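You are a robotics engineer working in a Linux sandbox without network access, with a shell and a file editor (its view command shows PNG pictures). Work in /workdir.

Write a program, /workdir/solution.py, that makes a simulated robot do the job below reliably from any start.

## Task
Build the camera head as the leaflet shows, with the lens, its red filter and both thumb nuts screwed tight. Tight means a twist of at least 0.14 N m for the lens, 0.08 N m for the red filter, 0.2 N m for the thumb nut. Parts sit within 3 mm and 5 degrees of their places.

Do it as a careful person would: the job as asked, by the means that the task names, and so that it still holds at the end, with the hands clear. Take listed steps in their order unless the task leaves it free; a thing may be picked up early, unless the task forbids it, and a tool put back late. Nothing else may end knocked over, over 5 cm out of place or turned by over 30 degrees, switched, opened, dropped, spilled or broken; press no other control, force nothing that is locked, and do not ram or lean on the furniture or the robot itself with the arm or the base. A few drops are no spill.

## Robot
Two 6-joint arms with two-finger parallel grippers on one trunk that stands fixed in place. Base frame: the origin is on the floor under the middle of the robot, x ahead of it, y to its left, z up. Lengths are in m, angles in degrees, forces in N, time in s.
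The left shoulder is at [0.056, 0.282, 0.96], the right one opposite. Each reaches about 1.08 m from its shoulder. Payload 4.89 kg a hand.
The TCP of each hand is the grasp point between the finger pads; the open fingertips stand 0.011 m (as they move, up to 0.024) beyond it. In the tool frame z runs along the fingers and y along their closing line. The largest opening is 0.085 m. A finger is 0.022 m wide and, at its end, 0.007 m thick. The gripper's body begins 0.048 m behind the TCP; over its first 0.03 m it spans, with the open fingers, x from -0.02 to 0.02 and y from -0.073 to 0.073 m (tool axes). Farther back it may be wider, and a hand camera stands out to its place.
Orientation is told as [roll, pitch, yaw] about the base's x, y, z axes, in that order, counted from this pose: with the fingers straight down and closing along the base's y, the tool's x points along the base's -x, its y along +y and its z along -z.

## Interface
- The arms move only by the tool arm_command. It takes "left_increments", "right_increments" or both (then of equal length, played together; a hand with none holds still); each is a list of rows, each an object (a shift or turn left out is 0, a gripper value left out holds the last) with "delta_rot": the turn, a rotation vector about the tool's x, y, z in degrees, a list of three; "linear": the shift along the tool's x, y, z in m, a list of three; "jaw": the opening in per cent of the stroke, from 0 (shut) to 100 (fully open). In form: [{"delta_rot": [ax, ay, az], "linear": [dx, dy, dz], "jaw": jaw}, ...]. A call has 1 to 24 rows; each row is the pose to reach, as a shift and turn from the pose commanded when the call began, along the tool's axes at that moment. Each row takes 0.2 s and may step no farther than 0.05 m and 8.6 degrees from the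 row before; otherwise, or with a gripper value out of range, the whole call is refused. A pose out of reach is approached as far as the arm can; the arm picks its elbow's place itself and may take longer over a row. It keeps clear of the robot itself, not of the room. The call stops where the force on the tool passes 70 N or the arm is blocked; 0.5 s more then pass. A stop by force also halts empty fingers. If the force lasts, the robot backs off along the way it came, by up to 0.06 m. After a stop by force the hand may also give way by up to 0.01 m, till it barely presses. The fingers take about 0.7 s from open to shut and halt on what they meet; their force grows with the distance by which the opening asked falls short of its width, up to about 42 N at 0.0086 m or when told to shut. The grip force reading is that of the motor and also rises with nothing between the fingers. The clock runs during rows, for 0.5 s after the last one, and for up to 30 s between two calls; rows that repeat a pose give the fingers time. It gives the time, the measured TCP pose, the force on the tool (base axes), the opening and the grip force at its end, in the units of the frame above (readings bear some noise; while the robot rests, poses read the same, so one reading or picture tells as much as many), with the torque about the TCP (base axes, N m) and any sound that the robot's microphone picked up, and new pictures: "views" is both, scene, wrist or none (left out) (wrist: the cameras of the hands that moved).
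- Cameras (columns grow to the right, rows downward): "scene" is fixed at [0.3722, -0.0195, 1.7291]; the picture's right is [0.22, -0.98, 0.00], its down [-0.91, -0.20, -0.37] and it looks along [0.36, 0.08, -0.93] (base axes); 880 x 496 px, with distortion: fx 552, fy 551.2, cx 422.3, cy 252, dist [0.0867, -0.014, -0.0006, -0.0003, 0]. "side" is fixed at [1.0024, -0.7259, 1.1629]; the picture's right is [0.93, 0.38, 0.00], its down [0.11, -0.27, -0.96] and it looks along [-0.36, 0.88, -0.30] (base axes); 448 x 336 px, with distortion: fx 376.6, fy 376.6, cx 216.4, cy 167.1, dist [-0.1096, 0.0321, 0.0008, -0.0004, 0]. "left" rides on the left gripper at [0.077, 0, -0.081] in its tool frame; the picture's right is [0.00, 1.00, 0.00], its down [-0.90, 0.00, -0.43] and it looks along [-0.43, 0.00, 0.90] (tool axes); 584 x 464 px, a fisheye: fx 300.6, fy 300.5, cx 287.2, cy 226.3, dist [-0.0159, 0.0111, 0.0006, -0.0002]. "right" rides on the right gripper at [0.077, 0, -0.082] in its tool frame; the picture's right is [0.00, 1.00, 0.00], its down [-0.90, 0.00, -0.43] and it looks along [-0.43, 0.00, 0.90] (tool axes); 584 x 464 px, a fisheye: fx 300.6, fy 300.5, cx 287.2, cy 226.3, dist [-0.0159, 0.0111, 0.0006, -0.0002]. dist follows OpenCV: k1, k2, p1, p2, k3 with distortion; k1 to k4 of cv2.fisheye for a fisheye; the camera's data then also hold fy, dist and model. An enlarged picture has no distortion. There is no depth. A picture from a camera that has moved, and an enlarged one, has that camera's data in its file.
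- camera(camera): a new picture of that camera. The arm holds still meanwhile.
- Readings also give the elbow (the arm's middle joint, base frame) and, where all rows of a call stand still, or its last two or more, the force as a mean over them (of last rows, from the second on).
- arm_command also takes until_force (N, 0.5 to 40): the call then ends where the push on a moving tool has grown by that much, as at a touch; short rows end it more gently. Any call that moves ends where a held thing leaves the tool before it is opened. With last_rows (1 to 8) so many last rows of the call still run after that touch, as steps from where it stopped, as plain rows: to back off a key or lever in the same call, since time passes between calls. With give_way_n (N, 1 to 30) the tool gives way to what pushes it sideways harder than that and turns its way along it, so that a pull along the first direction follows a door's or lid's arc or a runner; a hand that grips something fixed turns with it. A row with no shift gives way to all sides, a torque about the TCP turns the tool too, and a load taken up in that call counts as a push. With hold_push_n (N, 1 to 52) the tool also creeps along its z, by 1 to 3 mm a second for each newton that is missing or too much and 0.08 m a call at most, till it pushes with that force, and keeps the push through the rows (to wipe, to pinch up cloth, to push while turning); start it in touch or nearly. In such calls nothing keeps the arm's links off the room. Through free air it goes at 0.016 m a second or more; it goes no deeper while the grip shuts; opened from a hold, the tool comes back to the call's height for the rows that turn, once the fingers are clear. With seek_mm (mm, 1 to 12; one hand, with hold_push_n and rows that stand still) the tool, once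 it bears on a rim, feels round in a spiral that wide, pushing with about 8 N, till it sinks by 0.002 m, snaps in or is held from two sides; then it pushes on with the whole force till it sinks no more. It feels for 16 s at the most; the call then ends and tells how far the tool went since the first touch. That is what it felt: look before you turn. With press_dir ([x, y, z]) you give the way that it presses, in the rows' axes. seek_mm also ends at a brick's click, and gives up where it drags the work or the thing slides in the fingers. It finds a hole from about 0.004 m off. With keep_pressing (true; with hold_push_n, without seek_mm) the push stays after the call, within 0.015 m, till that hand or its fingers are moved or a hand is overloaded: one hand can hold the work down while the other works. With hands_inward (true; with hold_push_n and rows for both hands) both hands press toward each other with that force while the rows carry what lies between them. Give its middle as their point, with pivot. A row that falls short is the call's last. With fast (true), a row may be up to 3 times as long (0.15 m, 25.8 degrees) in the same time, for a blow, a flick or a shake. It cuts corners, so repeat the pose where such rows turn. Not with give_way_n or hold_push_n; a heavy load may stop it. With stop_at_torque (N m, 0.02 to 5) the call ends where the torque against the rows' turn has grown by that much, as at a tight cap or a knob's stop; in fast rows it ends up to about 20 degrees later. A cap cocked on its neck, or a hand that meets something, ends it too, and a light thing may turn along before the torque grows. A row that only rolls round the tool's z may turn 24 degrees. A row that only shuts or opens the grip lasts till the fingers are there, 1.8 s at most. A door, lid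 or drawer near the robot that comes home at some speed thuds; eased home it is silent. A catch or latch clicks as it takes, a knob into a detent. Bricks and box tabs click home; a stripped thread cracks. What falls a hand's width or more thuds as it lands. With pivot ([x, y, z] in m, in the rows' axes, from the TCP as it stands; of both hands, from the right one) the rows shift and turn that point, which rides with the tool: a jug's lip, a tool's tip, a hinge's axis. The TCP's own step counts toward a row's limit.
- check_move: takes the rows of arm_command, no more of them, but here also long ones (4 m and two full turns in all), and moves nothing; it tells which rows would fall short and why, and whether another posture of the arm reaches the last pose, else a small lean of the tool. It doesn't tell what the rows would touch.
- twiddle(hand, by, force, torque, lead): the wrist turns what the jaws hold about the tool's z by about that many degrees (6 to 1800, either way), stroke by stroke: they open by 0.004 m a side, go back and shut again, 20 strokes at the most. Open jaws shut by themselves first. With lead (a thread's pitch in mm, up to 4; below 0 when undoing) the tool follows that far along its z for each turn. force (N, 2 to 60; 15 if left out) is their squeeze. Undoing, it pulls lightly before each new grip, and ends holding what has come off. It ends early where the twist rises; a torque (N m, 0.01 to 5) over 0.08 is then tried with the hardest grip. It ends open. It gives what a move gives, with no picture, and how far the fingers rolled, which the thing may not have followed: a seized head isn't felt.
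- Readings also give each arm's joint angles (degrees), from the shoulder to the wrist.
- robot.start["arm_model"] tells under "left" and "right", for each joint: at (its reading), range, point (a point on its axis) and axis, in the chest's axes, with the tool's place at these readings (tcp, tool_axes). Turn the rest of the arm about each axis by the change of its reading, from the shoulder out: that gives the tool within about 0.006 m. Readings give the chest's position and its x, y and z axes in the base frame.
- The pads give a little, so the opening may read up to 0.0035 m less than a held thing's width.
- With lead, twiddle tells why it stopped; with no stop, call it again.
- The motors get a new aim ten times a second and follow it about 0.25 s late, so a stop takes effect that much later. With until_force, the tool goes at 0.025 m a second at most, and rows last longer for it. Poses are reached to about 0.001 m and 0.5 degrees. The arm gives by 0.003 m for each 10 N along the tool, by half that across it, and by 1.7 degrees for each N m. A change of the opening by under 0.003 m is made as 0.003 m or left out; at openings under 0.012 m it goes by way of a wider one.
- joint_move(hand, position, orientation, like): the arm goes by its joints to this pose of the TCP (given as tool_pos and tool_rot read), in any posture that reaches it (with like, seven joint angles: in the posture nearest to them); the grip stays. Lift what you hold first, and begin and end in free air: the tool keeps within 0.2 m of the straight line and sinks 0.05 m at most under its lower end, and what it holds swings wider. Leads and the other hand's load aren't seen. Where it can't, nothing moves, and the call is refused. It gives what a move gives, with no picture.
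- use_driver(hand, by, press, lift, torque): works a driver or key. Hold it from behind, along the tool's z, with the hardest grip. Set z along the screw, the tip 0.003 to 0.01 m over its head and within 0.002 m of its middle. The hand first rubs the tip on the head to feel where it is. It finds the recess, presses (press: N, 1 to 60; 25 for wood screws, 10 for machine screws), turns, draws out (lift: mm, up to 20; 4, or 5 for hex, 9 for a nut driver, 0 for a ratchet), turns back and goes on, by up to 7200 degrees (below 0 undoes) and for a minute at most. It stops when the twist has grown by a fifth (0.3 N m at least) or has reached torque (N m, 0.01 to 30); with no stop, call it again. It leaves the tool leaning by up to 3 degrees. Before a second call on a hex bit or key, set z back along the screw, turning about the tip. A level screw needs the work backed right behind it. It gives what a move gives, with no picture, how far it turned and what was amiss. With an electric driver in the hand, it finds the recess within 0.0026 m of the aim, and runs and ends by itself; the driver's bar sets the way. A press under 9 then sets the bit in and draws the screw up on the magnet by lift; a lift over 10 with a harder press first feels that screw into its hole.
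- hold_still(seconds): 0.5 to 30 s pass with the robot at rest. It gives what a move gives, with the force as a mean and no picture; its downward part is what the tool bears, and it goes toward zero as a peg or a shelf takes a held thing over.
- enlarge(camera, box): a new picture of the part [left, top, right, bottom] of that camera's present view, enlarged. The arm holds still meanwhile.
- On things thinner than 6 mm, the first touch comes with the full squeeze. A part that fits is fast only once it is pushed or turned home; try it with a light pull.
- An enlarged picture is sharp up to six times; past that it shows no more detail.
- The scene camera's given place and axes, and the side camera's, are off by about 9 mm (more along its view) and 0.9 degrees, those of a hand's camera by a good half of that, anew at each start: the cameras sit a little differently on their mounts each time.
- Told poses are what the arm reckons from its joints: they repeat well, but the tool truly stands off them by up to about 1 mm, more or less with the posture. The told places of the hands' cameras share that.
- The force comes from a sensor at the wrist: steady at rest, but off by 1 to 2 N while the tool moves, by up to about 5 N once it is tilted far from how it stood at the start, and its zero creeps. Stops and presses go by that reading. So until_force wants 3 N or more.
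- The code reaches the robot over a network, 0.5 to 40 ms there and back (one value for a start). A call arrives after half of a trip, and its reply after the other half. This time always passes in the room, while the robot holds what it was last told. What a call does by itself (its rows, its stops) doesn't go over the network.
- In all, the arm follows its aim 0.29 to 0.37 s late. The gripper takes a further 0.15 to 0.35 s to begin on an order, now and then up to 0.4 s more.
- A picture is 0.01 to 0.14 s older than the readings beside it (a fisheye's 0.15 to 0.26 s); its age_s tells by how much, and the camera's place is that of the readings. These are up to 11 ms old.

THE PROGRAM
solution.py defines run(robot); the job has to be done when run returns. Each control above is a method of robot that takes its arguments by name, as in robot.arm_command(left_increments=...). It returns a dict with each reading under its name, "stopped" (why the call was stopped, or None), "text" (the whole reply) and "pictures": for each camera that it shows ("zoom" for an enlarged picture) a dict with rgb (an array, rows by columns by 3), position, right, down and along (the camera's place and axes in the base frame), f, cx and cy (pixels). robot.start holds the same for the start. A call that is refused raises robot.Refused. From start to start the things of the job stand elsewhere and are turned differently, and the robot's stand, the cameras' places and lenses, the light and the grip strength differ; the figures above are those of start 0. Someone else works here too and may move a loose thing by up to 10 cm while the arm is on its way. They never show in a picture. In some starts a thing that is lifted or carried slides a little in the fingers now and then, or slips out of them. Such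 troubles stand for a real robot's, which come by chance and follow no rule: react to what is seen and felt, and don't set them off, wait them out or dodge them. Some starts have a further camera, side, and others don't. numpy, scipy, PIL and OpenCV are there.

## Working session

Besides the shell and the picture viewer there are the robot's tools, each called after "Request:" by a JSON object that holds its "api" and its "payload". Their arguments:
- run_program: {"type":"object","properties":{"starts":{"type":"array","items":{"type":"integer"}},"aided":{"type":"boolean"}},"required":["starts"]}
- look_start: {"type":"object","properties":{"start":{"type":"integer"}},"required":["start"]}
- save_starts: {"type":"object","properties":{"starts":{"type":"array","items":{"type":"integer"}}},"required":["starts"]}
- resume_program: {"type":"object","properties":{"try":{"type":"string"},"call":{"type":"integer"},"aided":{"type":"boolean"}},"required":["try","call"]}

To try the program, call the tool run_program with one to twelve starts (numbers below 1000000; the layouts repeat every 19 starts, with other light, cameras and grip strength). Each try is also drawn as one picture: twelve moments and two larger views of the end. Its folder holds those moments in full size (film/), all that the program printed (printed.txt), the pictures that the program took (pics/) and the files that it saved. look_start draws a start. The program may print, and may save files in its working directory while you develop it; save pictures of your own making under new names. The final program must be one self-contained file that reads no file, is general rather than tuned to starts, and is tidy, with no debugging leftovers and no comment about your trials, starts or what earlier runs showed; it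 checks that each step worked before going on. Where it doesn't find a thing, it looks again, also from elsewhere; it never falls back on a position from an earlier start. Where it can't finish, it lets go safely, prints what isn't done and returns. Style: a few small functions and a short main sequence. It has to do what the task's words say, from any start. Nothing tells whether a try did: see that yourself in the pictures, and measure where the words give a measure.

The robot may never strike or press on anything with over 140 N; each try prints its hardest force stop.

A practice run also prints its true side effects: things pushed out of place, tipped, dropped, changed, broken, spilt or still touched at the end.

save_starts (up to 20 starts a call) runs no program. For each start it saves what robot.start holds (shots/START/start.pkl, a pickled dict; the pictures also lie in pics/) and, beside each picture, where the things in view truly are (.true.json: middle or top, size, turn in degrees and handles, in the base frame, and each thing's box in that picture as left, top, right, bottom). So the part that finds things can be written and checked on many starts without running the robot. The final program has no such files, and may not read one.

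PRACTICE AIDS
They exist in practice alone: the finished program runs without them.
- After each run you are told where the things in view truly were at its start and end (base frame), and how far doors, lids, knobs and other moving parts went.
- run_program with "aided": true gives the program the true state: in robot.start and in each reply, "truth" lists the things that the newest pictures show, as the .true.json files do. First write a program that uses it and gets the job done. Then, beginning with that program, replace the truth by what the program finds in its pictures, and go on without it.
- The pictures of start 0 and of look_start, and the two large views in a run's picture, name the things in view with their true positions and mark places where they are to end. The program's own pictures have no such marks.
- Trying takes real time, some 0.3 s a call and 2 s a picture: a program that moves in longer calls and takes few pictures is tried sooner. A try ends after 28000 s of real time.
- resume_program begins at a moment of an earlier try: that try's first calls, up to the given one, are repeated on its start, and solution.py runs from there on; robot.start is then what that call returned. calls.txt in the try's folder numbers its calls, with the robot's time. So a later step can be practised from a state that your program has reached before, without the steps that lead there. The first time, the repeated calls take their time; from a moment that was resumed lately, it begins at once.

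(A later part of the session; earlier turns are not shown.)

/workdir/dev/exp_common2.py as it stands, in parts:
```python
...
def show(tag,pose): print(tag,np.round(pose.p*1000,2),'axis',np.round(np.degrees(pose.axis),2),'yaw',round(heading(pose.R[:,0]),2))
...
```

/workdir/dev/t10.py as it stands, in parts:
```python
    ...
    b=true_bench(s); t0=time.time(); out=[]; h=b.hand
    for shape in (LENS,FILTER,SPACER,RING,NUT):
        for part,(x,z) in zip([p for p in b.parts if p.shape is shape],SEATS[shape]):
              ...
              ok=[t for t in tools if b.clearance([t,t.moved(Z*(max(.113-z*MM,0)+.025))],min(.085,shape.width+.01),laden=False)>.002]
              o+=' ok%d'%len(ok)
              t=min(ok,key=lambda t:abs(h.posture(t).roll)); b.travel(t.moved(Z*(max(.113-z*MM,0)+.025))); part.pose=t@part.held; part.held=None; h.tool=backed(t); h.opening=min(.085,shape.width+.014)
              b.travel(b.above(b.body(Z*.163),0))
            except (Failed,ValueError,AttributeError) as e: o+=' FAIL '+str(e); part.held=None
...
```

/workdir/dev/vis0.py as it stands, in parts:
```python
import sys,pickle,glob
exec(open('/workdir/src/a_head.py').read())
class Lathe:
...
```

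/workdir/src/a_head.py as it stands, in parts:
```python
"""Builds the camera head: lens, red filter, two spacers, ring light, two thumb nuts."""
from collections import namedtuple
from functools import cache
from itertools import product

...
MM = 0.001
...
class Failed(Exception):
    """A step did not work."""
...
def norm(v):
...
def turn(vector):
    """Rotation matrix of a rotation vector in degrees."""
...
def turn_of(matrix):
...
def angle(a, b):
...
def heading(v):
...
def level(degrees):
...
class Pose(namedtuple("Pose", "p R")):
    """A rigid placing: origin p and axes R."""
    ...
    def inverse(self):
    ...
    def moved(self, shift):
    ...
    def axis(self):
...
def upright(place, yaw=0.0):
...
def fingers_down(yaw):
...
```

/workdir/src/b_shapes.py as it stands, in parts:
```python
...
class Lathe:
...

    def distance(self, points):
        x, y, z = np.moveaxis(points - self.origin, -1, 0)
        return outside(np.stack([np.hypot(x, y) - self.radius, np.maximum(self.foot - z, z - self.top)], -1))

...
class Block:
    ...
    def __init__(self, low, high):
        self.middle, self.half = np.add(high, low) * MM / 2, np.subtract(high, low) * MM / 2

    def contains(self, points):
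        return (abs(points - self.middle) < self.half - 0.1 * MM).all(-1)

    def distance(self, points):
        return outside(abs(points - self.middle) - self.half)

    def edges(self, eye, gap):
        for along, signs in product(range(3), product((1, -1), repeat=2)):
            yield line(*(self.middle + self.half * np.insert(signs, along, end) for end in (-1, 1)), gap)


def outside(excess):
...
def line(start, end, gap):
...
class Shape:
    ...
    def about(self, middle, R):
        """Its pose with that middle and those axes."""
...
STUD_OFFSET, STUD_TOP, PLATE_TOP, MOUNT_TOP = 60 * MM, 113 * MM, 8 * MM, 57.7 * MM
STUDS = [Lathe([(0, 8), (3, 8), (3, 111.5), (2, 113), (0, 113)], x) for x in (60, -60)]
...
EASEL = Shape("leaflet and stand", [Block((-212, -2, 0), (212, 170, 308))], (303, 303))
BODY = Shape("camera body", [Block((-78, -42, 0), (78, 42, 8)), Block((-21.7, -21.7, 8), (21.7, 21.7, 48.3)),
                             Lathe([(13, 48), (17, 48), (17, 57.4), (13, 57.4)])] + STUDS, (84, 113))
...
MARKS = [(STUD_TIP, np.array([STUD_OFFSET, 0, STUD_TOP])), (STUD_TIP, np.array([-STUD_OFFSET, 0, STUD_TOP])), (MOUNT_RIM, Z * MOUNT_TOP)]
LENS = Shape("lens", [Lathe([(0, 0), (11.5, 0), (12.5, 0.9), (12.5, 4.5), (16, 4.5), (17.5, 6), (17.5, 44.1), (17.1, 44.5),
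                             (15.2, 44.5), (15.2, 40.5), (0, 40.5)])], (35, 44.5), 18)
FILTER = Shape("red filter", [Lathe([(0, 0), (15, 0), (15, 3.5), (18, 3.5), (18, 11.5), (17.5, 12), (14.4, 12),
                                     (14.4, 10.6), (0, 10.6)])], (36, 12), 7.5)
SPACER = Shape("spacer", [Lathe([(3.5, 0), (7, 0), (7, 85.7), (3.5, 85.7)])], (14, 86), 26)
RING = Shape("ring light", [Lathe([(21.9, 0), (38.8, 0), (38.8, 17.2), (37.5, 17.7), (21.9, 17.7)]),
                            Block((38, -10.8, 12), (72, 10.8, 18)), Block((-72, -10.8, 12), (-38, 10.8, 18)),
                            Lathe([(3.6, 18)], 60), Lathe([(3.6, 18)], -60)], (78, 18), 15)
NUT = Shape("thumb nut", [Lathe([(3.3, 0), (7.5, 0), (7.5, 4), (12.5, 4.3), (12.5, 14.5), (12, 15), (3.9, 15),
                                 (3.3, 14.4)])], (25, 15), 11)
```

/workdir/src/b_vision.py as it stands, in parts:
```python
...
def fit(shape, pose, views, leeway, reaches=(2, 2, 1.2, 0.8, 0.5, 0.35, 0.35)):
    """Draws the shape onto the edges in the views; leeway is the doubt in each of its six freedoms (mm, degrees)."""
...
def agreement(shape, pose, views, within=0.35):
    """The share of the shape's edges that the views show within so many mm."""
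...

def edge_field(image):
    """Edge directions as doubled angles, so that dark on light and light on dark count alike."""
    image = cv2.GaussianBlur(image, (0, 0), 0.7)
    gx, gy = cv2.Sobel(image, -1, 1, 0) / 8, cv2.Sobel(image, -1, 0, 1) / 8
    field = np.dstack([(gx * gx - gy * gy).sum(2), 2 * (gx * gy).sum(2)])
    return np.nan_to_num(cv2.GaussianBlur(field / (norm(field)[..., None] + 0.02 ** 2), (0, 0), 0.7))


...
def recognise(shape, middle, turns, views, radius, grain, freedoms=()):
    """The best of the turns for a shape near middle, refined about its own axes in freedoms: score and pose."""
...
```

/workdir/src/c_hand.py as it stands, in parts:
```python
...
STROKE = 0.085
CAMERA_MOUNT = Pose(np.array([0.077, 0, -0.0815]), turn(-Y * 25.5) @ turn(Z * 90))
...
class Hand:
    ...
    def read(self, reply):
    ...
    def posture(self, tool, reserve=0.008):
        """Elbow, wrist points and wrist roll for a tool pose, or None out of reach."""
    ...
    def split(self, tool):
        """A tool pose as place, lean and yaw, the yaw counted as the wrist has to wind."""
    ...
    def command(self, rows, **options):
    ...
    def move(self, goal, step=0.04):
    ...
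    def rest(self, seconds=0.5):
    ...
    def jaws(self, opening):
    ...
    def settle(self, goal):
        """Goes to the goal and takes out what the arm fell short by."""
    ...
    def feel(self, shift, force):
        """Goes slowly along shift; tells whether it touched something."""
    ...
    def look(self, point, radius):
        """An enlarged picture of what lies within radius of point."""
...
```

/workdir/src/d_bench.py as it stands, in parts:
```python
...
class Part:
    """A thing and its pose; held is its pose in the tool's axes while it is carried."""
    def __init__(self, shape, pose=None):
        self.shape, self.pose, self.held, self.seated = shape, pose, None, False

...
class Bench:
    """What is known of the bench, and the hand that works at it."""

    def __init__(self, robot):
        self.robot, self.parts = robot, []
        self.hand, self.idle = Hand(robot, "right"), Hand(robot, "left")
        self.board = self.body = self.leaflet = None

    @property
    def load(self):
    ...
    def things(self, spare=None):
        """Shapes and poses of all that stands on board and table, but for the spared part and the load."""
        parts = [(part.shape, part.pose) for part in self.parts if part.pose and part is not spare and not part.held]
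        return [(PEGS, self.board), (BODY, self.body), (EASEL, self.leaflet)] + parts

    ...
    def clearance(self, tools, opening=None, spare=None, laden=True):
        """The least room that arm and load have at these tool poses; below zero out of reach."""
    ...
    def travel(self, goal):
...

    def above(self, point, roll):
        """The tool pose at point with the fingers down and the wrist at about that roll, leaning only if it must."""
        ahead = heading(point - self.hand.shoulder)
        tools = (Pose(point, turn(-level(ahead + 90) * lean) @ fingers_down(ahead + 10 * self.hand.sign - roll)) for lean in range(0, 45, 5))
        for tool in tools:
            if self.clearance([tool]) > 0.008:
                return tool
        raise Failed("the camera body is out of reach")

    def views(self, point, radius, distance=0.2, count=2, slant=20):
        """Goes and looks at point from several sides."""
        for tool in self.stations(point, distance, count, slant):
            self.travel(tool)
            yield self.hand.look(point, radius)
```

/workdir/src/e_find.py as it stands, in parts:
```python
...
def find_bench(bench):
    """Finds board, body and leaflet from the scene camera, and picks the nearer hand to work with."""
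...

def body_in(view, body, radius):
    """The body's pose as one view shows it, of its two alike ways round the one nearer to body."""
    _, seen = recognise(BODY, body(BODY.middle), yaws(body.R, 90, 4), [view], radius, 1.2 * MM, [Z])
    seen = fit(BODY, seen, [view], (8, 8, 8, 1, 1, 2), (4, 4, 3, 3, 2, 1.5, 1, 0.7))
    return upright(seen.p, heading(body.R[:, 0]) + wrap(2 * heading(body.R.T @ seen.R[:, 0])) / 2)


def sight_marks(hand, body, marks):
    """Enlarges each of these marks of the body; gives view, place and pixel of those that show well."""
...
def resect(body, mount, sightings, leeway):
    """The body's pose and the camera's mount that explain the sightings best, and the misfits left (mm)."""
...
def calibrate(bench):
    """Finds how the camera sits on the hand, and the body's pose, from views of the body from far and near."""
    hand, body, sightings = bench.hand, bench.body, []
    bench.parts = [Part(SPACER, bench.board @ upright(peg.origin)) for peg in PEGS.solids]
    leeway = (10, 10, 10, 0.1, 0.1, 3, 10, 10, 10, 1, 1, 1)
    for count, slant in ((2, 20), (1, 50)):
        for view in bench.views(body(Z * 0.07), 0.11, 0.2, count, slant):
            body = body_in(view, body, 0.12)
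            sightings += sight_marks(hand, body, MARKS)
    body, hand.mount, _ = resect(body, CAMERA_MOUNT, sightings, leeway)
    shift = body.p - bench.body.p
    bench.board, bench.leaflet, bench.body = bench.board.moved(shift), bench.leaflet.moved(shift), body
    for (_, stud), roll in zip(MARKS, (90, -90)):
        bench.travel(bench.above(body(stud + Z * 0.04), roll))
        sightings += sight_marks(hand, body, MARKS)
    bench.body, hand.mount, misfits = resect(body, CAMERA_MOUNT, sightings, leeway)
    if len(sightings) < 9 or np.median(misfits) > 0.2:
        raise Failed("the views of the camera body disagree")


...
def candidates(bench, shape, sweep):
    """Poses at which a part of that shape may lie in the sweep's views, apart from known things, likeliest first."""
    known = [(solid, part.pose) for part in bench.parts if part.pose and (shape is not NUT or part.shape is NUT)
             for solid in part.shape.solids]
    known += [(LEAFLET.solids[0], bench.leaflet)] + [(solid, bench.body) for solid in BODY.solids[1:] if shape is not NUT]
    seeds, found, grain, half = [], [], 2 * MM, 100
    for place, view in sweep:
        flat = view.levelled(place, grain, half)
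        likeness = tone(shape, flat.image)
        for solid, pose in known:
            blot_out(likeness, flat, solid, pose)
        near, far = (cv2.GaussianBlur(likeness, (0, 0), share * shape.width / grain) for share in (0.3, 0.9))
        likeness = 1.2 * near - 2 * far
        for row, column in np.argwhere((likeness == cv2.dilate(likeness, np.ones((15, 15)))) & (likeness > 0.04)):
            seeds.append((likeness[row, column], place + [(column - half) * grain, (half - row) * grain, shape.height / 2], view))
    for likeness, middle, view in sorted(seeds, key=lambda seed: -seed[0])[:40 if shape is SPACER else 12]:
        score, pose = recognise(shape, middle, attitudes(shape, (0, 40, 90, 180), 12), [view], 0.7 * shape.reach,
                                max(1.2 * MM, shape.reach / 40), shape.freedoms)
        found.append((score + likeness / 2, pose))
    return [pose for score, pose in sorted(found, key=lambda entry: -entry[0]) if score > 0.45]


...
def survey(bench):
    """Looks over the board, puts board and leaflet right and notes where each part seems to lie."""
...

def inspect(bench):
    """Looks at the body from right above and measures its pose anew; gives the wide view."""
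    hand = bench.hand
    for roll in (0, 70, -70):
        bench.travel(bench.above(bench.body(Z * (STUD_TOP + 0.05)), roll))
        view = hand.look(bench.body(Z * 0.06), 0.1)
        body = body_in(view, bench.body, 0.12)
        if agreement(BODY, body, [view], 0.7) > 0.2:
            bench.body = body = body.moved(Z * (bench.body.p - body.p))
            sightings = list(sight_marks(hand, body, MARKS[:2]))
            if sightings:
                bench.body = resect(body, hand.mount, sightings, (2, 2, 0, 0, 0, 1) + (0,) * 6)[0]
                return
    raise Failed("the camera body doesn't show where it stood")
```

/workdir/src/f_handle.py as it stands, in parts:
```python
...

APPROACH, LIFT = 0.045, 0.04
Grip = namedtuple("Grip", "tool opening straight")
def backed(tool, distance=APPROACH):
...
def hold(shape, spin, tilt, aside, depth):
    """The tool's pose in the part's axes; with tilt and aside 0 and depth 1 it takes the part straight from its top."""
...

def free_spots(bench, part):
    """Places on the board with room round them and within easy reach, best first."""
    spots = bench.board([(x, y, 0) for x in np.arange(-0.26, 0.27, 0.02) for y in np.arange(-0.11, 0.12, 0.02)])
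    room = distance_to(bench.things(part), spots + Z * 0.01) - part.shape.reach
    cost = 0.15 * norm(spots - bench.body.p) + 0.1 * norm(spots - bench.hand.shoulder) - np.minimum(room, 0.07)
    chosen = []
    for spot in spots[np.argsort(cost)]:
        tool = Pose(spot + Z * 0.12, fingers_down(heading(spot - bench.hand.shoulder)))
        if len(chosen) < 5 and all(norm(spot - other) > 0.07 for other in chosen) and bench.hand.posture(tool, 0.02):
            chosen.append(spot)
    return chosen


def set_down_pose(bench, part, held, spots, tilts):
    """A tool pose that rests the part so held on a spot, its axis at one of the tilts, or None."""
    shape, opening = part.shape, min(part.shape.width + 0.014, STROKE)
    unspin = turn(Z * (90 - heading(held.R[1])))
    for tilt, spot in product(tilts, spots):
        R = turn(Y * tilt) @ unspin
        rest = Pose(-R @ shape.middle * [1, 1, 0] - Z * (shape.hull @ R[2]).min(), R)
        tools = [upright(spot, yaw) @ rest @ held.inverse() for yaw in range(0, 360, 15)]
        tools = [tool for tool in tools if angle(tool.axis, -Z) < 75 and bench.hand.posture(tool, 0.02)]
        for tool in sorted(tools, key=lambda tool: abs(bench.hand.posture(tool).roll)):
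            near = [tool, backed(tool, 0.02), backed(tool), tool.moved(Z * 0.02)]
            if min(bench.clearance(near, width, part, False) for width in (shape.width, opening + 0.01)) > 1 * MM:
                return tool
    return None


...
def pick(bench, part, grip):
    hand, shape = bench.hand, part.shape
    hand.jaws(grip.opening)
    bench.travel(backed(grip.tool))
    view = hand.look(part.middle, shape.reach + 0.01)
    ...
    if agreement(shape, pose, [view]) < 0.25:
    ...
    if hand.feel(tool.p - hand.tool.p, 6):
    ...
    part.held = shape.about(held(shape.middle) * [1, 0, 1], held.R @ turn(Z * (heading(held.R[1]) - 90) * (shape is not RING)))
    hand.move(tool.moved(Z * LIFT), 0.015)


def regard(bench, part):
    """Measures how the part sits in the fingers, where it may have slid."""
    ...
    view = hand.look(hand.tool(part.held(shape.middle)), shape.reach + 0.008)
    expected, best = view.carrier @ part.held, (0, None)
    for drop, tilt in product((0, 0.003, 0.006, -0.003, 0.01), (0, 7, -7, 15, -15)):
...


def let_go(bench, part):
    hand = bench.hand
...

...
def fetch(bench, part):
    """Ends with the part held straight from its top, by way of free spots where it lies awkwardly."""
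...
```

```bash
cd /workdir && python3 - <<'E'
import re
def sub(f,a,b,n=1):
    s=open(f).read(); assert a in s,(f,a); open(f,'w').write(s.replace(a,b) if n==0 else s.replace(a,b,n))
f='src/a_head.py'
sub(f,"from collections import namedtuple\n","from collections import namedtuple\nfrom copy import copy\n")
f='src/b_shapes.py'
sub(f,"self.middle, self.half = np.add","self.origin, self.half = np.add")
sub(f,"abs(points - self.middle) < self.half","abs(points - self.origin) < self.half")
sub(f,"outside(abs(points - self.middle) - self.half)","outside(abs(points - self.origin) - self.half)")
sub(f,"line(*(self.middle + self.half","line(*(self.origin + self.half")
sub(f,'''    def distance(self, points):
        return np.min([solid.distance''','''    def joined(self, other, place):
        """This shape with the other one set on it at place."""
        added = [copy(solid) for solid in other.solids]
        for solid in added:
            solid.origin = solid.origin + place
        return Shape(self.name, self.solids + added, (self.width / MM, self.height / MM))

    def distance(self, points):
        return np.min([solid.distance''')
open(f,'a').write('''
# Where a part's foot ends on the body and at what height it first meets its seat (m); pitch (mm) and least twist (N m) of its thread.
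Seat = namedtuple("Seat", "shape place entry pitch twist", defaults=(0, 0))
SEATS = [Seat(LENS, Z * 53.5 * MM, MOUNT_TOP, 0.8, 0.14), Seat(FILTER, Z * 94.5 * MM, 98 * MM, 0.5, 0.08),
         *(Seat(SPACER, stud.origin + Z * PLATE_TOP, STUD_TOP) for stud in STUDS), Seat(RING, Z * 82 * MM, 101 * MM),
         *(Seat(NUT, stud.origin + Z * 100 * MM, STUD_TOP, 1.0, 0.2) for stud in STUDS)]
''')
f='src/b_vision.py'
sub(f,'''def edge_field(image):''','''def best_fit(shape, guesses, views, leeway):
    """Fits the guesses in turn until one agrees well; gives the best agreement and its pose."""
    found = []
    for guess in guesses:
        pose = fit(shape, guess, views, leeway)
        found.append((agreement(shape, pose, views), pose))
        if found[-1][0] > 0.55:
            break
    return max(found, key=lambda entry: entry[0])


def edge_field(image):''')
f='src/d_bench.py'
sub(f,"self.shape, self.pose, self.held, self.seated = shape, pose, None, False","self.shape, self.pose, self.held = shape, pose, None")
sub(f,'''    """What is known of the bench, and the hand that works at it."""''','''    """What is known of the bench, and the hand that works at it. head is the body's shape with all built onto it so far."""''')
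sub(f,"self.robot, self.parts = robot, []","self.robot, self.parts, self.head = robot, [], BODY")
sub(f,"(BODY, self.body), (EASEL","(self.head, self.body), (EASEL")
s=open(f).read(); i=s.index("    def above(self, point, roll):"); j=s.index("    def views(self")
s=s[:i]+'''    def easiest(self, tools, room=0.008, **options):
        """Of the tool poses that have room, the one that leans and winds the wrist least."""
        tools = [tool for tool in tools if self.clearance([tool], **options) > room]
        if not tools:
            raise Failed("the camera body is out of reach")
        return min(tools, key=lambda tool: angle(tool.axis, -Z) * 20 + abs(self.hand.posture(tool).roll))

    def above(self, place, yaws=(90, -90)):
        """A tool pose at that place on the body, fingers down at one of the yaws, leaning only if it must."""
        point = self.body(place)
        sideways = level(heading(point - self.hand.shoulder) - 90)
        return self.easiest(Pose(point, turn(sideways * lean) @ self.body.R @ fingers_down(yaw))
                            for lean in range(-30, 45, 5) for yaw in yaws)

'''+s[j:]
open(f,'w').write(s)
f='src/e_find.py'
sub(f,'''def body_in(view, body, radius):
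    """The body's pose as one view shows it, of its two alike ways round the one nearer to body."""
    _, seen = recognise(BODY, body(BODY.middle), yaws(body.R, 90, 4), [view], radius, 1.2 * MM, [Z])
    seen = fit(BODY, seen, [view], (8, 8, 8, 1, 1, 2), (4, 4, 3, 3, 2, 1.5, 1, 0.7))''','''def body_in(view, head, body, doubt):
    """The body's pose as one view shows it, of its two alike ways round the one nearer to body; doubt is that in its height (mm)."""
    _, seen = recognise(head, body(head.middle), yaws(body.R, 90, 4), [view], 0.12, 1.2 * MM, [Z])
    seen = fit(head, seen, [view], (8, 8, doubt, doubt / 8, doubt / 8, 2), (4, 4, 3, 3, 2, 1.5, 1, 0.7))''')
sub(f,"body = body_in(view, body, 0.12)","body = body_in(view, BODY, body, 8)")
sub(f,'''    for (_, stud), roll in zip(MARKS, (90, -90)):
        bench.travel(bench.above(body(stud + Z * 0.04), roll))''','''    for (_, stud), yaws_tried in zip(MARKS, ((0, 20, -20), (180, 160, 200))):
        bench.travel(bench.above(stud + Z * 0.04, yaws_tried))''')
sub(f,"[(solid, bench.body) for solid in BODY.solids[1:] if shape is not NUT]","[(solid, bench.body) for solid in bench.head.solids[1:]]")
s=open(f).read(); i=s.index("def inspect(bench):")
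s=s[:i]+'''def sight_body(bench, head):
    """Measures the body's pose anew from where the hand is, finely by its bare stud tips; tells how far it had moved."""
    hand, before = bench.hand, bench.body
    view = hand.look(before(Z * 0.06), 0.12)
    body = body_in(view, head, before, 0)
    body = body.moved(Z * (before.p - body.p))
    bare = [(mark, place) for mark, place in MARKS[:2] if head.distance(place + Z * MM) > 0]
    sightings = list(sight_marks(hand, body, bare))
    if bare and not sightings or agreement(head, body, [view], 0.7) < 0.15:
        raise Failed("the camera body doesn't show")
    bench.body = resect(body, hand.mount, sightings, (2, 2, 0, 0, 0, 1) + (0,) * 6)[0]
    return norm(bench.body.p - before.p)
'''
open(f,'w').write(s)
f='src/f_handle.py'
sub(f,'''def set_down_pose(bench''','''def can_retake(bench, part, pose):
    """Whether the part, were it at pose, could be taken from its top or, if it lies, at a slant to stand it up."""
    tools = (pose @ hold(part.shape, spin, 50 * (pose.axis[2] < 0.9), 0, 1) for spin in range(0, 360, 30))
    return any(bench.clearance([tool, backed(tool)], min(part.shape.width + 0.024, STROKE), part, False) > 2 * MM
               for tool in tools if angle(tool.axis, -Z) < 45 and bench.hand.posture(tool, 0.02))


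def set_down_pose(bench''')
sub(f,'''            if min(bench.clearance(near, width, part, False) for width in (shape.width, opening + 0.01)) > 1 * MM:
                return tool''','''            if (min(bench.clearance(near, width, part, False) for width in (shape.width, opening + 0.01)) > 1 * MM
                    and can_retake(bench, part, tool @ held)):
                return tool''')
sub(f,'''        tool = Pose(spot + Z * 0.12, fingers_down(heading(spot - bench.hand.shoulder)))
        if len(chosen) < 5 and all(norm(spot - other) > 0.07 for other in chosen) and bench.hand.posture(tool, 0.02):
''','''        if len(chosen) < 5 and all(norm(spot - other) > 0.07 for other in chosen) and can_retake(bench, part, upright(spot)):
''')
s=open(f).read(); i=s.index("def free_spots("); j=s.index("def can_retake("); k=s.index("def set_down_pose(")
s=s[:i]+s[j:k]+s[i:j]+s[k:]
open(f,'w').write(s)
sub(f,"APPROACH, LIFT = 0.045, 0.04","APPROACH, LIFT, HOVER = 0.045, 0.04, STUD_TOP + 0.022")
sub(f,'''    hand.move(tool.moved(Z * LIFT), 0.015)
''','''    lift(bench, part)


def lift(bench, part):
    """Raises the held part straight up, clear of the studs if it is over the body."""
    foot = bench.body.inverse()(bench.hand.tool(part.held.p))
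    rise = max(HOVER - foot[2], 0) if (abs(foot[:2]) < (0.08, 0.045)).all() else LIFT
    bench.hand.move(bench.hand.tool.moved(Z * rise), 0.015)
''')
s=open(f).read(); i=s.index("    expected, best = view.carrier @ part.held"); j=s.index("def let_go(")
s=s[:i]+'''    last = view.carrier @ part.held
    guesses = (shape.about(last(shape.middle) - Z * drop * MM, last.R @ turn(Y * tilt))
               for drop, tilt in product((0, 3, 6, -3, 10), (0, 7, -7, 15, -15)))
    score, pose = best_fit(shape, guesses, [view], (1, 0.3, 1, 0.3, 2, 2 * (shape is RING)))
    if score < 0.25:
        raise Failed(f"the {shape.name} doesn't show in the fingers")
    part.held = view.carrier.inverse() @ pose


'''+s[j:]
open(f,'w').write(s)
E
cat > src/g_build.py <<'E'


# ---------------------------------------------------------------- putting it together

def in_line(bench, part, seat, height, yaws):
    """The easiest tool pose that holds the part in line with its seat, its foot at that height."""
    place = np.r_[seat.place[:2], height]
    return bench.easiest((bench.body @ upright(place, yaw) @ part.held.inverse() for yaw in yaws), 2 * MM, laden=False)


def foot_height(bench, part):
    return bench.hand.tool(part.held.p)[2] - bench.body.p[2]


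def present(bench, part, seat):
    """Holds the part over its seat and measures both from there."""
    for _ in range(3):
        bench.travel(in_line(bench, part, seat, HOVER, (90, -90)))
        if sight_body(bench, bench.head) < 0.01:
            break
    regard(bench, part)
    if angle(part.held.axis, -Z) > (2.5 if seat.pitch else 10) or seat.pitch and norm(part.held.p[:2]) > 1.2 * MM:
        raise Failed(f"the {part.shape.name} has slid in the fingers")


def insert(bench, part, seat):
    """Lowers the part until it rests in its seat or on its thread."""
    hand, yaws = bench.hand, (0, 180) if part.shape is RING else (90, -90)
    hand.move(in_line(bench, part, seat, HOVER, yaws))
    hand.settle(in_line(bench, part, seat, seat.entry + 0.004, yaws))
    touched = hand.feel(-Z * (foot_height(bench, part) - seat.place[2] + 0.003), 4)
    if not touched or foot_height(bench, part) > (seat.entry if seat.pitch else seat.place[2]) + 0.0015:
        raise Failed(f"the {part.shape.name} didn't go in")


def twiddle(hand, by, **options):
    return hand.read(hand.robot.twiddle(hand=hand.side, by=by, force=15, **options))


def tighten(hand, twist):
    """Presses the work down, so that it can't turn along, and turns till it takes that twist; tells whether it does."""
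    for _ in range(4):
        hand.jaws(0)
        stopped = hand.command([{"delta_rot": [0, 0, row + 1.0]} for row in range(24)], hold_push_n=10, stop_at_torque=twist)["stopped"]
        hand.rest()
        hand.jaws(hand.opening + 0.01)
        if stopped:
            return True
    return False


def screw(bench, part, seat):
    """Runs the part down its thread and tightens it, with a margin over the least twist."""
    hand, left = bench.hand, 360 * ((seat.entry - seat.place[2]) / MM / seat.pitch + 2)
    part.held = None
    while left > 0:
        reply = twiddle(hand, float(np.clip(left, 360, 1800)), torque=0.1, lead=seat.pitch)
        left -= max(reply["fingers rolled"], 90)
        if reply["stopped"]:
            break
    if not tighten(hand, 1.25 * seat.twist + 0.035):
        raise Failed(f"the {part.shape.name} doesn't get tight")


def confirm(bench, seat):
    """Looks whether the part sits in its seat, and counts it to the head."""
    hand, shape, head = bench.hand, seat.shape, bench.head.joined(seat.shape, seat.place)
    bench.travel(bench.above(np.r_[seat.place[:2], HOVER + 0.03]))
    sight_body(bench, head)
    due = bench.body @ upright(seat.place)
    view = hand.look(due(shape.middle), shape.reach + 0.01)
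    score, pose = best_fit(shape, (due.moved(Z * rise * MM) for rise in (0, 2.5, 5)), [view], (0.2, 0.2, 2, 1, 1, 0.3))
    if score < 0.25 or norm(pose.p - due.p) > 0.002 or angle(pose.axis, Z) > 3:
        raise Failed(f"the {shape.name} doesn't sit right")
    bench.head = head


def install(bench, part, seat):
    fetch(bench, part)
    present(bench, part, seat)
    insert(bench, part, seat)
    if seat.pitch:
        screw(bench, part, seat)
        part.pose = bench.body @ upright(seat.place)
        bench.hand.move(backed(bench.hand.tool), 0.02)
    else:
        let_go(bench, part)
    confirm(bench, seat)
    bench.parts.remove(part)
E
cat > dev/hook.py <<'E'


import pickle, sys, time
np.set_printoptions(suppress=True, linewidth=200, precision=2)
VIEWS = []; CALLS = [0]; LOG = open('log.txt', 'w'); CLOCK = [0.0]
def log(*a): print(*a, file=LOG, flush=True)
def text(pose): return f"{pose.p*1000} axis {np.degrees(pose.axis)} yaw {heading(pose.R[:,0]):.2f}"
def _names(skip=2, n=4):
    f = sys._getframe(skip); names = []
    while f and len(names) < n:
        if not f.f_code.co_name.startswith(('_', '<')) and f.f_code.co_name not in ('command', 'play'): names.append(f.f_code.co_name)
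        f = f.f_back
    return names
class Spy:
    def __init__(s, robot, start=None): s.robot, s.start, s.Refused = robot, start or robot.start, robot.Refused
    def __getattr__(s, name):
        def _call(**k):
            r = getattr(s.robot, name)(**k); CALLS[0] += 1
            side = 'left' if 'left_increments' in k or k.get('hand') == 'left' else 'right'
            o = {a: b for a, b in k.items() if not a.endswith('increments') and a != 'hand'}
            if name == 'enlarge':
                if 'truth' in r: s.truth = r['truth']
                return r
            CLOCK[0] = r.get('clock', 0)
            extra = {a: r[a] for a in r if not a.startswith(('right_', 'left_', 'chest')) and a not in ('clock', 'text', 'pictures', 'stopped', 'truth')}
            log(f"#{CALLS[0]} t{r.get('clock')} {'<'.join(_names(2,3))} {o or ''} p{np.array(r[side+'_tool_pos'])*1000} r{r[side+'_tool_rot']} F{r[side+'_wrist_force']} M{r[side+'_moment']} w{r[side+'_gripper_width']*1000:.1f}", r['stopped'] or '', extra or '')
            if name == 'twiddle' or k.get('seek_mm'): log('   TEXT', [l for l in r['text'].split('\n') if not l.startswith(('right_', 'left_', 'clock'))])
            return r
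        return _call
_look = Hand.look
def _logged(self, point, radius):
    v = _look(self, point, radius)
    VIEWS.append(dict(by=_names(2), call=CALLS[0], point=point, radius=radius, f=v.f, centre=v.centre, carrier=tuple(v.carrier), mount=tuple(v.mount), opening=self.opening))
    pickle.dump(VIEWS, open('views.pkl', 'wb')); log(f"#{CALLS[0]} view {len(VIEWS)-1}", '<'.join(_names(2,3)))
    return v
Hand.look = _logged
def state(b): return dict(board=tuple(b.board), body=tuple(b.body), leaflet=tuple(b.leaflet), mount=tuple(b.hand.mount), side=b.hand.side, call=CALLS[0],
    done=next(n for n in range(8) if len(BODY.solids) + sum(len(s.shape.solids) for s in SEATS[:n]) == len(b.head.solids)),
    parts=[(p.shape.name, p.pose and tuple(p.pose), p.held and tuple(p.held)) for p in b.parts])
STATES = {}
def mark(b, what):
    STATES[CALLS[0]] = state(b); pickle.dump(STATES, open('states.pkl', 'wb')); log(f'== {what} at call {CALLS[0]} cpu {time.process_time():.0f}')
def revive(robot, folder, call):
    st = pickle.load(open(f'/workdir/runs/{folder}/states.pkl', 'rb'))[call]; CALLS[0] = call
    start = pickle.load(open(f'/workdir/runs/{folder}/start.pkl', 'rb')); pickle.dump(start, open('start.pkl', 'wb'))
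    b = Bench(Spy(robot, start))
    if st['side'] != 'right': b.hand, b.idle = b.idle, b.hand
    b.board, b.body, b.leaflet, b.hand.mount = (Pose(*st[k]) for k in ('board', 'body', 'leaflet', 'mount'))
    shapes = {s.shape.name: s.shape for s in SEATS}
    for name, pose, held in st['parts']:
        b.parts.append(Part(shapes[name], pose and Pose(*pose))); b.parts[-1].held = held and Pose(*held)
    for s in SEATS[:st['done']]: b.head = b.head.joined(s.shape, s.place)
    b.hand.rest(); return b, st['done']
def _wrap(name, show):
    inner = globals()[name]
    def _outer(*a, **k):
        r = inner(*a, **k); show(r, *a); return r
    globals()[name] = _outer
def _rel(b, pose): return text(b.body.inverse() @ pose)
def _truth(b, name):
    return [(t['centre'], t['tilt'], t['yaw']) for t in b.robot.__dict__.get('truth', []) if t['name'] == name]
_wrap('find_bench', lambda r, b: log('   bench', b.hand.side, text(b.board), text(b.body), text(b.leaflet)))
_wrap('resect', lambda r, body, mount, sightings, lee: log('   resect', len(sightings), r[2], text(r[0]), np.r_[(CAMERA_MOUNT.inverse() @ r[1]).p*1000, turn_of((CAMERA_MOUNT.inverse() @ r[1]).R)] if lee[6] else ''))
_wrap('survey', lambda r, b: (log('   survey', [(p.shape.name, p.pose and (p.middle*1000).round().tolist()) for p in b.parts]), mark(b, 'surveyed')))
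_wrap('agreement', lambda r, shape, *a: log(f'      agree {shape.name} {r:.2f}') if _names(3,1) != ['best_fit'] else None)
_wrap('best_fit', lambda r, shape, *a: log(f'      best {shape.name} {r[0]:.2f}', text(r[1])))
_wrap('measure', lambda r, b, p: log('   measure', p.shape.name, r, p.middle*1000, f'tilt {angle(p.pose.axis, Z):.1f}', _truth(b, p.shape.name)))
_wrap('choose_grip', lambda g, b, p: log('   grip', g.straight, f'open {g.opening*1000:.0f} lean {angle(g.tool.axis,-Z):.0f}', text(g.tool.inverse() @ p.pose)))
_wrap('pick', lambda r, b, p, g: (log('   picked', text(p.held)), mark(b, 'picked')))
_wrap('regard', lambda r, b, p: log('   held', text(p.held)))
_wrap('sight_body', lambda r, b, h: log(f'   body moved {r*1000:.2f}', _truth(b, 'camera body')))
_wrap('present', lambda r, b, p, s: mark(b, 'presented'))
_wrap('insert', lambda r, b, p, s: (log('   inserted', _rel(b, b.hand.tool @ p.held)), mark(b, 'inserted')))
_wrap('confirm', lambda r, b, s: log('   confirmed', text(b.body @ upright(s.place)), _truth(b, s.shape.name)))
_wrap('install', lambda r, b, p, s: mark(b, 'installed ' + p.shape.name))
_Bench = Bench.__init__
def _init(self, robot):
    if not isinstance(robot, Spy):
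        pickle.dump({k: v for k, v in robot.start.items() if k != 'truth'}, open('start.pkl', 'wb')); robot = Spy(robot)
    _Bench(self, robot)
Bench.__init__ = _init
E
cat > dev/exp6.py <<'E'
def run(robot):
    b=Bench(robot); find_bench(b); calibrate(b); survey(b)
    for seat in SEATS:
        part=next(p for p in b.parts if p.shape is seat.shape)
        try: install(b,part,seat)
        except Failed as e:
            print('FAILED',e); log('FAILED',e); mark(b,'failed'); break
        print('done',seat.shape.name,CLOCK[0])
E
python3 - <<'E'
s=open('/workdir/dev/t10.py').read()
s=s.replace("b.travel(b.above(b.body(Z*.163),0))","b.travel(b.above(np.array([x*MM,0,HOVER+.03])))")
s=s.replace("    for shape in (LENS,FILTER","    for (_,stud),y in zip(MARKS,((0,20,-20),(180,160,200))): t=b.above(stud+Z*.04,y); b.travel(t); out.append('%d/%d'%(angle(t.axis,-Z),h.posture(t).roll))\n    for shape in (LENS,FILTER")
s=s.replace("o+=' ok%d'%len(ok)","S=[q for q in SEATS if q.shape is shape and abs(q.place[0]-x*MM)<.001][0]; t=in_line(b,part,S,HOVER,(90,-90)); b.travel(t); t=in_line(b,part,S,S.place[2],(0,180) if shape is RING else (90,-90)); o+=' r%d'%h.posture(t).roll; ok=[t]")
open('/workdir/dev/t10.py','w').write(s)
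E
(timeout 550 python3 dev/t10.py 2 3 4 5 6 7 8 9 > /tmp/a.txt 2>&1 &  timeout 550 python3 dev/t10.py 10 11 12 13 14 15 16 17 18 0 1 > /tmp/b.txt 2>&1; wait); cat /tmp/a.txt /tmp/b.txt
```

```text
2 133s cpu 7 0/36 | 0/-96 | lens(89) [lean0 t90 r51 g14 a0]>(-25,-4)r31 [lean40 t50 r20 g14 a0]>(-23,-3)r1 FAIL 'Shape' object has no attribute 'shape' | filt(0) FAIL 'Shape' object has no attribute 'shape' | spac(0) FAIL 'Shape' object has no attribute 'shape' | spac(0) FAIL 'Shape' object has no attribute 'shape' | ligh(0) FAIL 'Shape' object has no attribute 'shape' | nut(0) [lean10 t10 r-3 g14 a0]>(-6,-9)r0 FAIL 'Shape' object has no attribute 'shape' | nut(0) [lean29 t29 r1 g14 a6]>(-15,1)r-3 FAIL 'Shape' object has no attribute 'shape'
3 135s cpu 3 0/34 | 0/-97 | lens(89) [lean29 t59 r-138 g14 a0]>(-16,-9)r-3 FAIL 'Shape' object has no attribute 'shape' | filt(32) [lean13 t20 r-15 g14 a0]>(-24,0)r0 FAIL 'Shape' object has no attribute 'shape' | spac(0) FAIL 'Shape' object has no attribute 'shape' | spac(0) FAIL 'Shape' object has no attribute 'shape' | ligh(0) FAIL 'Shape' object has no attribute 'shape' | nut(0) [lean10 t10 r-3 g14 a0]>(-26,-10)r0 FAIL 'Shape' object has no attribute 'shape' | nut(0) FAIL 'Shape' object has no attribute 'shape'
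4 110s cpu 3 0/45 | 0/-86 | lens(89) [lean39 t49 r-24 g14 a0]>(-2,-10)r5 FAIL 'Shape' object has no attribute 'shape' | filt(0) FAIL 'Shape' object has no attribute 'shape' | spac(0) FAIL 'Shape' object has no attribute 'shape' | spac(0) FAIL 'Shape' object has no attribute 'shape' | ligh(10) [lean12 t20 r14 g7 a0]>(-18,-11)r5 FAIL 'Shape' object has no attribute 'shape' | nut(0) FAIL 'Shape' object has no attribute 'shape' | nut(0) FAIL 'Shape' object has no attribute 'shape'
5 91s cpu 4 0/48 | 0/-83 | lens(89) [lean14 t80 r-8 g14 a0] FAIL 'NoneType' object has no attribute 'moved' | filt(0) FAIL 'Shape' object has no attribute 'shape' | spac(0) FAIL 'Shape' object has no attribute 'shape' | spac(0) FAIL 'Shape' object has no attribute 'shape' | ligh(0) FAIL 'Shape' object has no attribute 'shape' | nut(0) FAIL 'Shape' object has no attribute 'shape' | nut(0) FAIL 'Shape' object has no attribute 'shape'
6 116s cpu 1 0/48 | 0/-75 | lens(89) [lean49 t40 r-61 g14 a0]>(13,-8)r92 FAIL 'Shape' object has no attribute 'shape' | filt(25) [lean25 t0 r-52 g14 a0] FAIL 'Shape' object has no attribute 'shape' | spac(0) FAIL 'Shape' object has no attribute 'shape' | spac(0) FAIL 'Shape' object has no attribute 'shape' | ligh(0) FAIL 'Shape' object has no attribute 'shape' | nut(0) [lean10 t10 r2 g14 a0]>(-10,-8)r0 FAIL 'Shape' object has no attribute 'shape' | nut(0) FAIL 'Shape' object has no attribute 'shape'
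7 95s cpu 1 0/44 | 0/-86 | lens(89) [lean49 t40 r4 g14 a0]>(-6,-10)r6 FAIL 'Shape' object has no attribute 'shape' | filt(0) FAIL 'Shape' object has no attribute 'shape' | spac(0) FAIL 'Shape' object has no attribute 'shape' | spac(0) FAIL 'Shape' object has no attribute 'shape' | ligh(0) FAIL 'Shape' object has no attribute 'shape' | nut(0) FAIL 'Shape' object has no attribute 'shape' | nut(0) FAIL 'Shape' object has no attribute 'shape'
8 80s cpu 3 0/40 | 0/-90 | lens(89) [lean14 t100 r24 g14 a0] FAIL 'NoneType' object has no attribute 'moved' | filt(0) FAIL 'Shape' object has no attribute 'shape' | spac(0) FAIL 'Shape' object has no attribute 'shape' | spac(0) FAIL 'Shape' object has no attribute 'shape' | ligh(0) FAIL 'Shape' object has no attribute 'shape' | nut(0) FAIL 'Shape' object has no attribute 'shape' | nut(0) FAIL 'Shape' object has no attribute 'shape'
9 120s cpu 4 0/48 | 0/-82 | lens(107) [lean2 t110 r88 g14 a0]>(0,-12)r37 [lean50 t40 r17 g14 a0]>(1,-11)r5 FAIL 'Shape' object has no attribute 'shape' | filt(0) FAIL 'Shape' object has no attribute 'shape' | spac(0) FAIL 'Shape' object has no attribute 'shape' | spac(0) FAIL 'Shape' object has no attribute 'shape' | ligh(0) [lean10 t10 r7 g7 a0]>(21,2)r-3 FAIL 'Shape' object has no attribute 'shape' | nut(0) FAIL 'Shape' object has no attribute 'shape' | nut(0) FAIL 'Shape' object has no attribute 'shape'
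10 93s cpu 2 0/57 | 0/-73 | lens(89) [lean49 t40 r13 g14 a0]>(0,-10)r-2 FAIL 'Shape' object has no attribute 'shape' | filt(0) FAIL 'Shape' object has no attribute 'shape' | spac(0) FAIL 'Shape' object has no attribute 'shape' | spac(0) FAIL 'Shape' object has no attribute 'shape' | ligh(0) FAIL 'Shape' object has no attribute 'shape' | nut(0) FAIL 'Shape' object has no attribute 'shape' | nut(0) FAIL 'Shape' object has no attribute 'shape'
11 106s cpu 2 0/41 | 0/-89 | lens(89) [lean22 t70 r-25 g14 a0]>(-20,-11)r109 FAIL 'Shape' object has no attribute 'shape' | filt(0) FAIL 'Shape' object has no attribute 'shape' | spac(0) FAIL 'Shape' object has no attribute 'shape' | spac(0) FAIL 'Shape' object has no attribute 'shape' | ligh(0) FAIL 'Shape' object has no attribute 'shape' | nut(0) FAIL 'Shape' object has no attribute 'shape' | nut(0) FAIL 'Shape' object has no attribute 'shape'
12 93s cpu 2 0/42 | 0/-89 | lens(89) [lean39 t50 r52 g14 a0]>(-10,-11)r4 FAIL 'Shape' object has no attribute 'shape' | filt(0) FAIL 'Shape' object has no attribute 'shape' | spac(0) FAIL 'Shape' object has no attribute 'shape' | spac(0) FAIL 'Shape' object has no attribute 'shape' | ligh(0) FAIL 'Shape' object has no attribute 'shape' | nut(0) FAIL 'Shape' object has no attribute 'shape' | nut(0) FAIL 'Shape' object has no attribute 'shape'
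13 96s cpu 2 0/51 | 0/-79 | lens(89) [lean49 t40 r-31 g14 a0]>(-14,-7)r-6 FAIL 'Shape' object has no attribute 'shape' | filt(0) FAIL 'Shape' object has no attribute 'shape' | spac(0) FAIL 'Shape' object has no attribute 'shape' | spac(0) FAIL 'Shape' object has no attribute 'shape' | ligh(0) FAIL 'Shape' object has no attribute 'shape' | nut(0) FAIL 'Shape' object has no attribute 'shape' | nut(0) FAIL 'Shape' object has no attribute 'shape'
14 124s cpu 3 0/50 | 0/-82 | lens(89) [lean39 t50 r41 g14 a0]>(-4,-8)r-4 FAIL 'Shape' object has no attribute 'shape' | filt(0) FAIL 'Shape' object has no attribute 'shape' | spac(0) FAIL 'Shape' object has no attribute 'shape' | spac(0) [lean10 t10 r0 g14 a0]>(-20,-2)r-7 FAIL 'Shape' object has no attribute 'shape' | ligh(13) [lean36 t50 r166 g7 a-6]>(25,1)r83 FAIL 'Shape' object has no attribute 'shape' | nut(0) FAIL 'Shape' object has no attribute 'shape' | nut(0) FAIL 'Shape' object has no attribute 'shape'
15 100s cpu 2 0/41 | 0/-89 | lens(89) [lean49 t39 r43 g14 a0]>(3,-10)r0 FAIL 'Shape' object has no attribute 'shape' | filt(0) FAIL 'Shape' object has no attribute 'shape' | spac(0) FAIL 'Shape' object has no attribute 'shape' | spac(0) FAIL 'Shape' object has no attribute 'shape' | ligh(0) FAIL 'Shape' object has no attribute 'shape' | nut(0) FAIL 'Shape' object has no attribute 'shape' | nut(0) FAIL 'Shape' object has no attribute 'shape'
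16 108s cpu 2 0/37 | 0/-94 | lens(89) [lean49 t40 r11 g14 a0]>(-4,-10)r0 FAIL 'Shape' object has no attribute 'shape' | filt(0) FAIL 'Shape' object has no attribute 'shape' | spac(0) FAIL 'Shape' object has no attribute 'shape' | spac(0) FAIL 'Shape' object has no attribute 'shape' | ligh(0) [lean10 t10 r3 g7 a0]>(-20,-8)r0 FAIL 'Shape' object has no attribute 'shape' | nut(0) FAIL 'Shape' object has no attribute 'shape' | nut(0) FAIL 'Shape' object has no attribute 'shape'
17 100s cpu 2 0/48 | 0/-82 | lens(89) [lean22 t70 r-145 g14 a0]>(-2,-10)r78 FAIL 'Shape' object has no attribute 'shape' | filt(0) FAIL 'Shape' object has no attribute 'shape' | spac(0) FAIL 'Shape' object has no attribute 'shape' | spac(0) FAIL 'Shape' object has no attribute 'shape' | ligh(0) FAIL 'Shape' object has no attribute 'shape' | nut(0) FAIL 'Shape' object has no attribute 'shape' | nut(0) FAIL 'Shape' object has no attribute 'shape'
18 92s cpu 1 0/43 | 0/-88 | lens(89) [lean49 t39 r28 g14 a0]>(-16,-4)r32 FAIL 'Shape' object has no attribute 'shape' | filt(0) FAIL 'Shape' object has no attribute 'shape' | spac(0) FAIL 'Shape' object has no attribute 'shape' | spac(0) FAIL 'Shape' object has no attribute 'shape' | ligh(0) FAIL 'Shape' object has no attribute 'shape' | nut(0) FAIL 'Shape' object has no attribute 'shape' | nut(0) FAIL 'Shape' object has no attribute 'shape'
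0 104s cpu 1 0/47 | 0/-85 | lens(89) [lean49 t40 r-45 g14 a0]>(5,-10)r4 FAIL 'Shape' object has no attribute 'shape' | filt(0) FAIL 'Shape' object has no attribute 'shape' | spac(0) FAIL 'Shape' object has no attribute 'shape' | spac(0) FAIL 'Shape' object has no attribute 'shape' | ligh(0) [lean29 t29 r6 g7 a6]>(25,-10)r6 FAIL 'Shape' object has no attribute 'shape' | nut(0) FAIL 'Shape' object has no attribute 'shape' | nut(0) FAIL 'Shape' object has no attribute 'shape'
1 114s cpu 2 0/94 | 0/-35 | lens(89) [lean29 t59 r-115 g14 a0]>(11,-8)r12 FAIL 'Shape' object has no attribute 'shape' | filt(0) FAIL 'Shape' object has no attribute 'shape' | spac(0) FAIL 'Shape' object has no attribute 'shape' | spac(0) FAIL 'Shape' object has no attribute 'shape' | ligh(11) [lean11 t0 r-66 g7 a0] FAIL 'Shape' object has no attribute 'shape' | nut(0) FAIL 'Shape' object has no attribute 'shape' | nut(49) [lean40 t10 r37 g14 a0]>(0,-8)r-8 FAIL 'Shape' object has no attribute 'shape'
```

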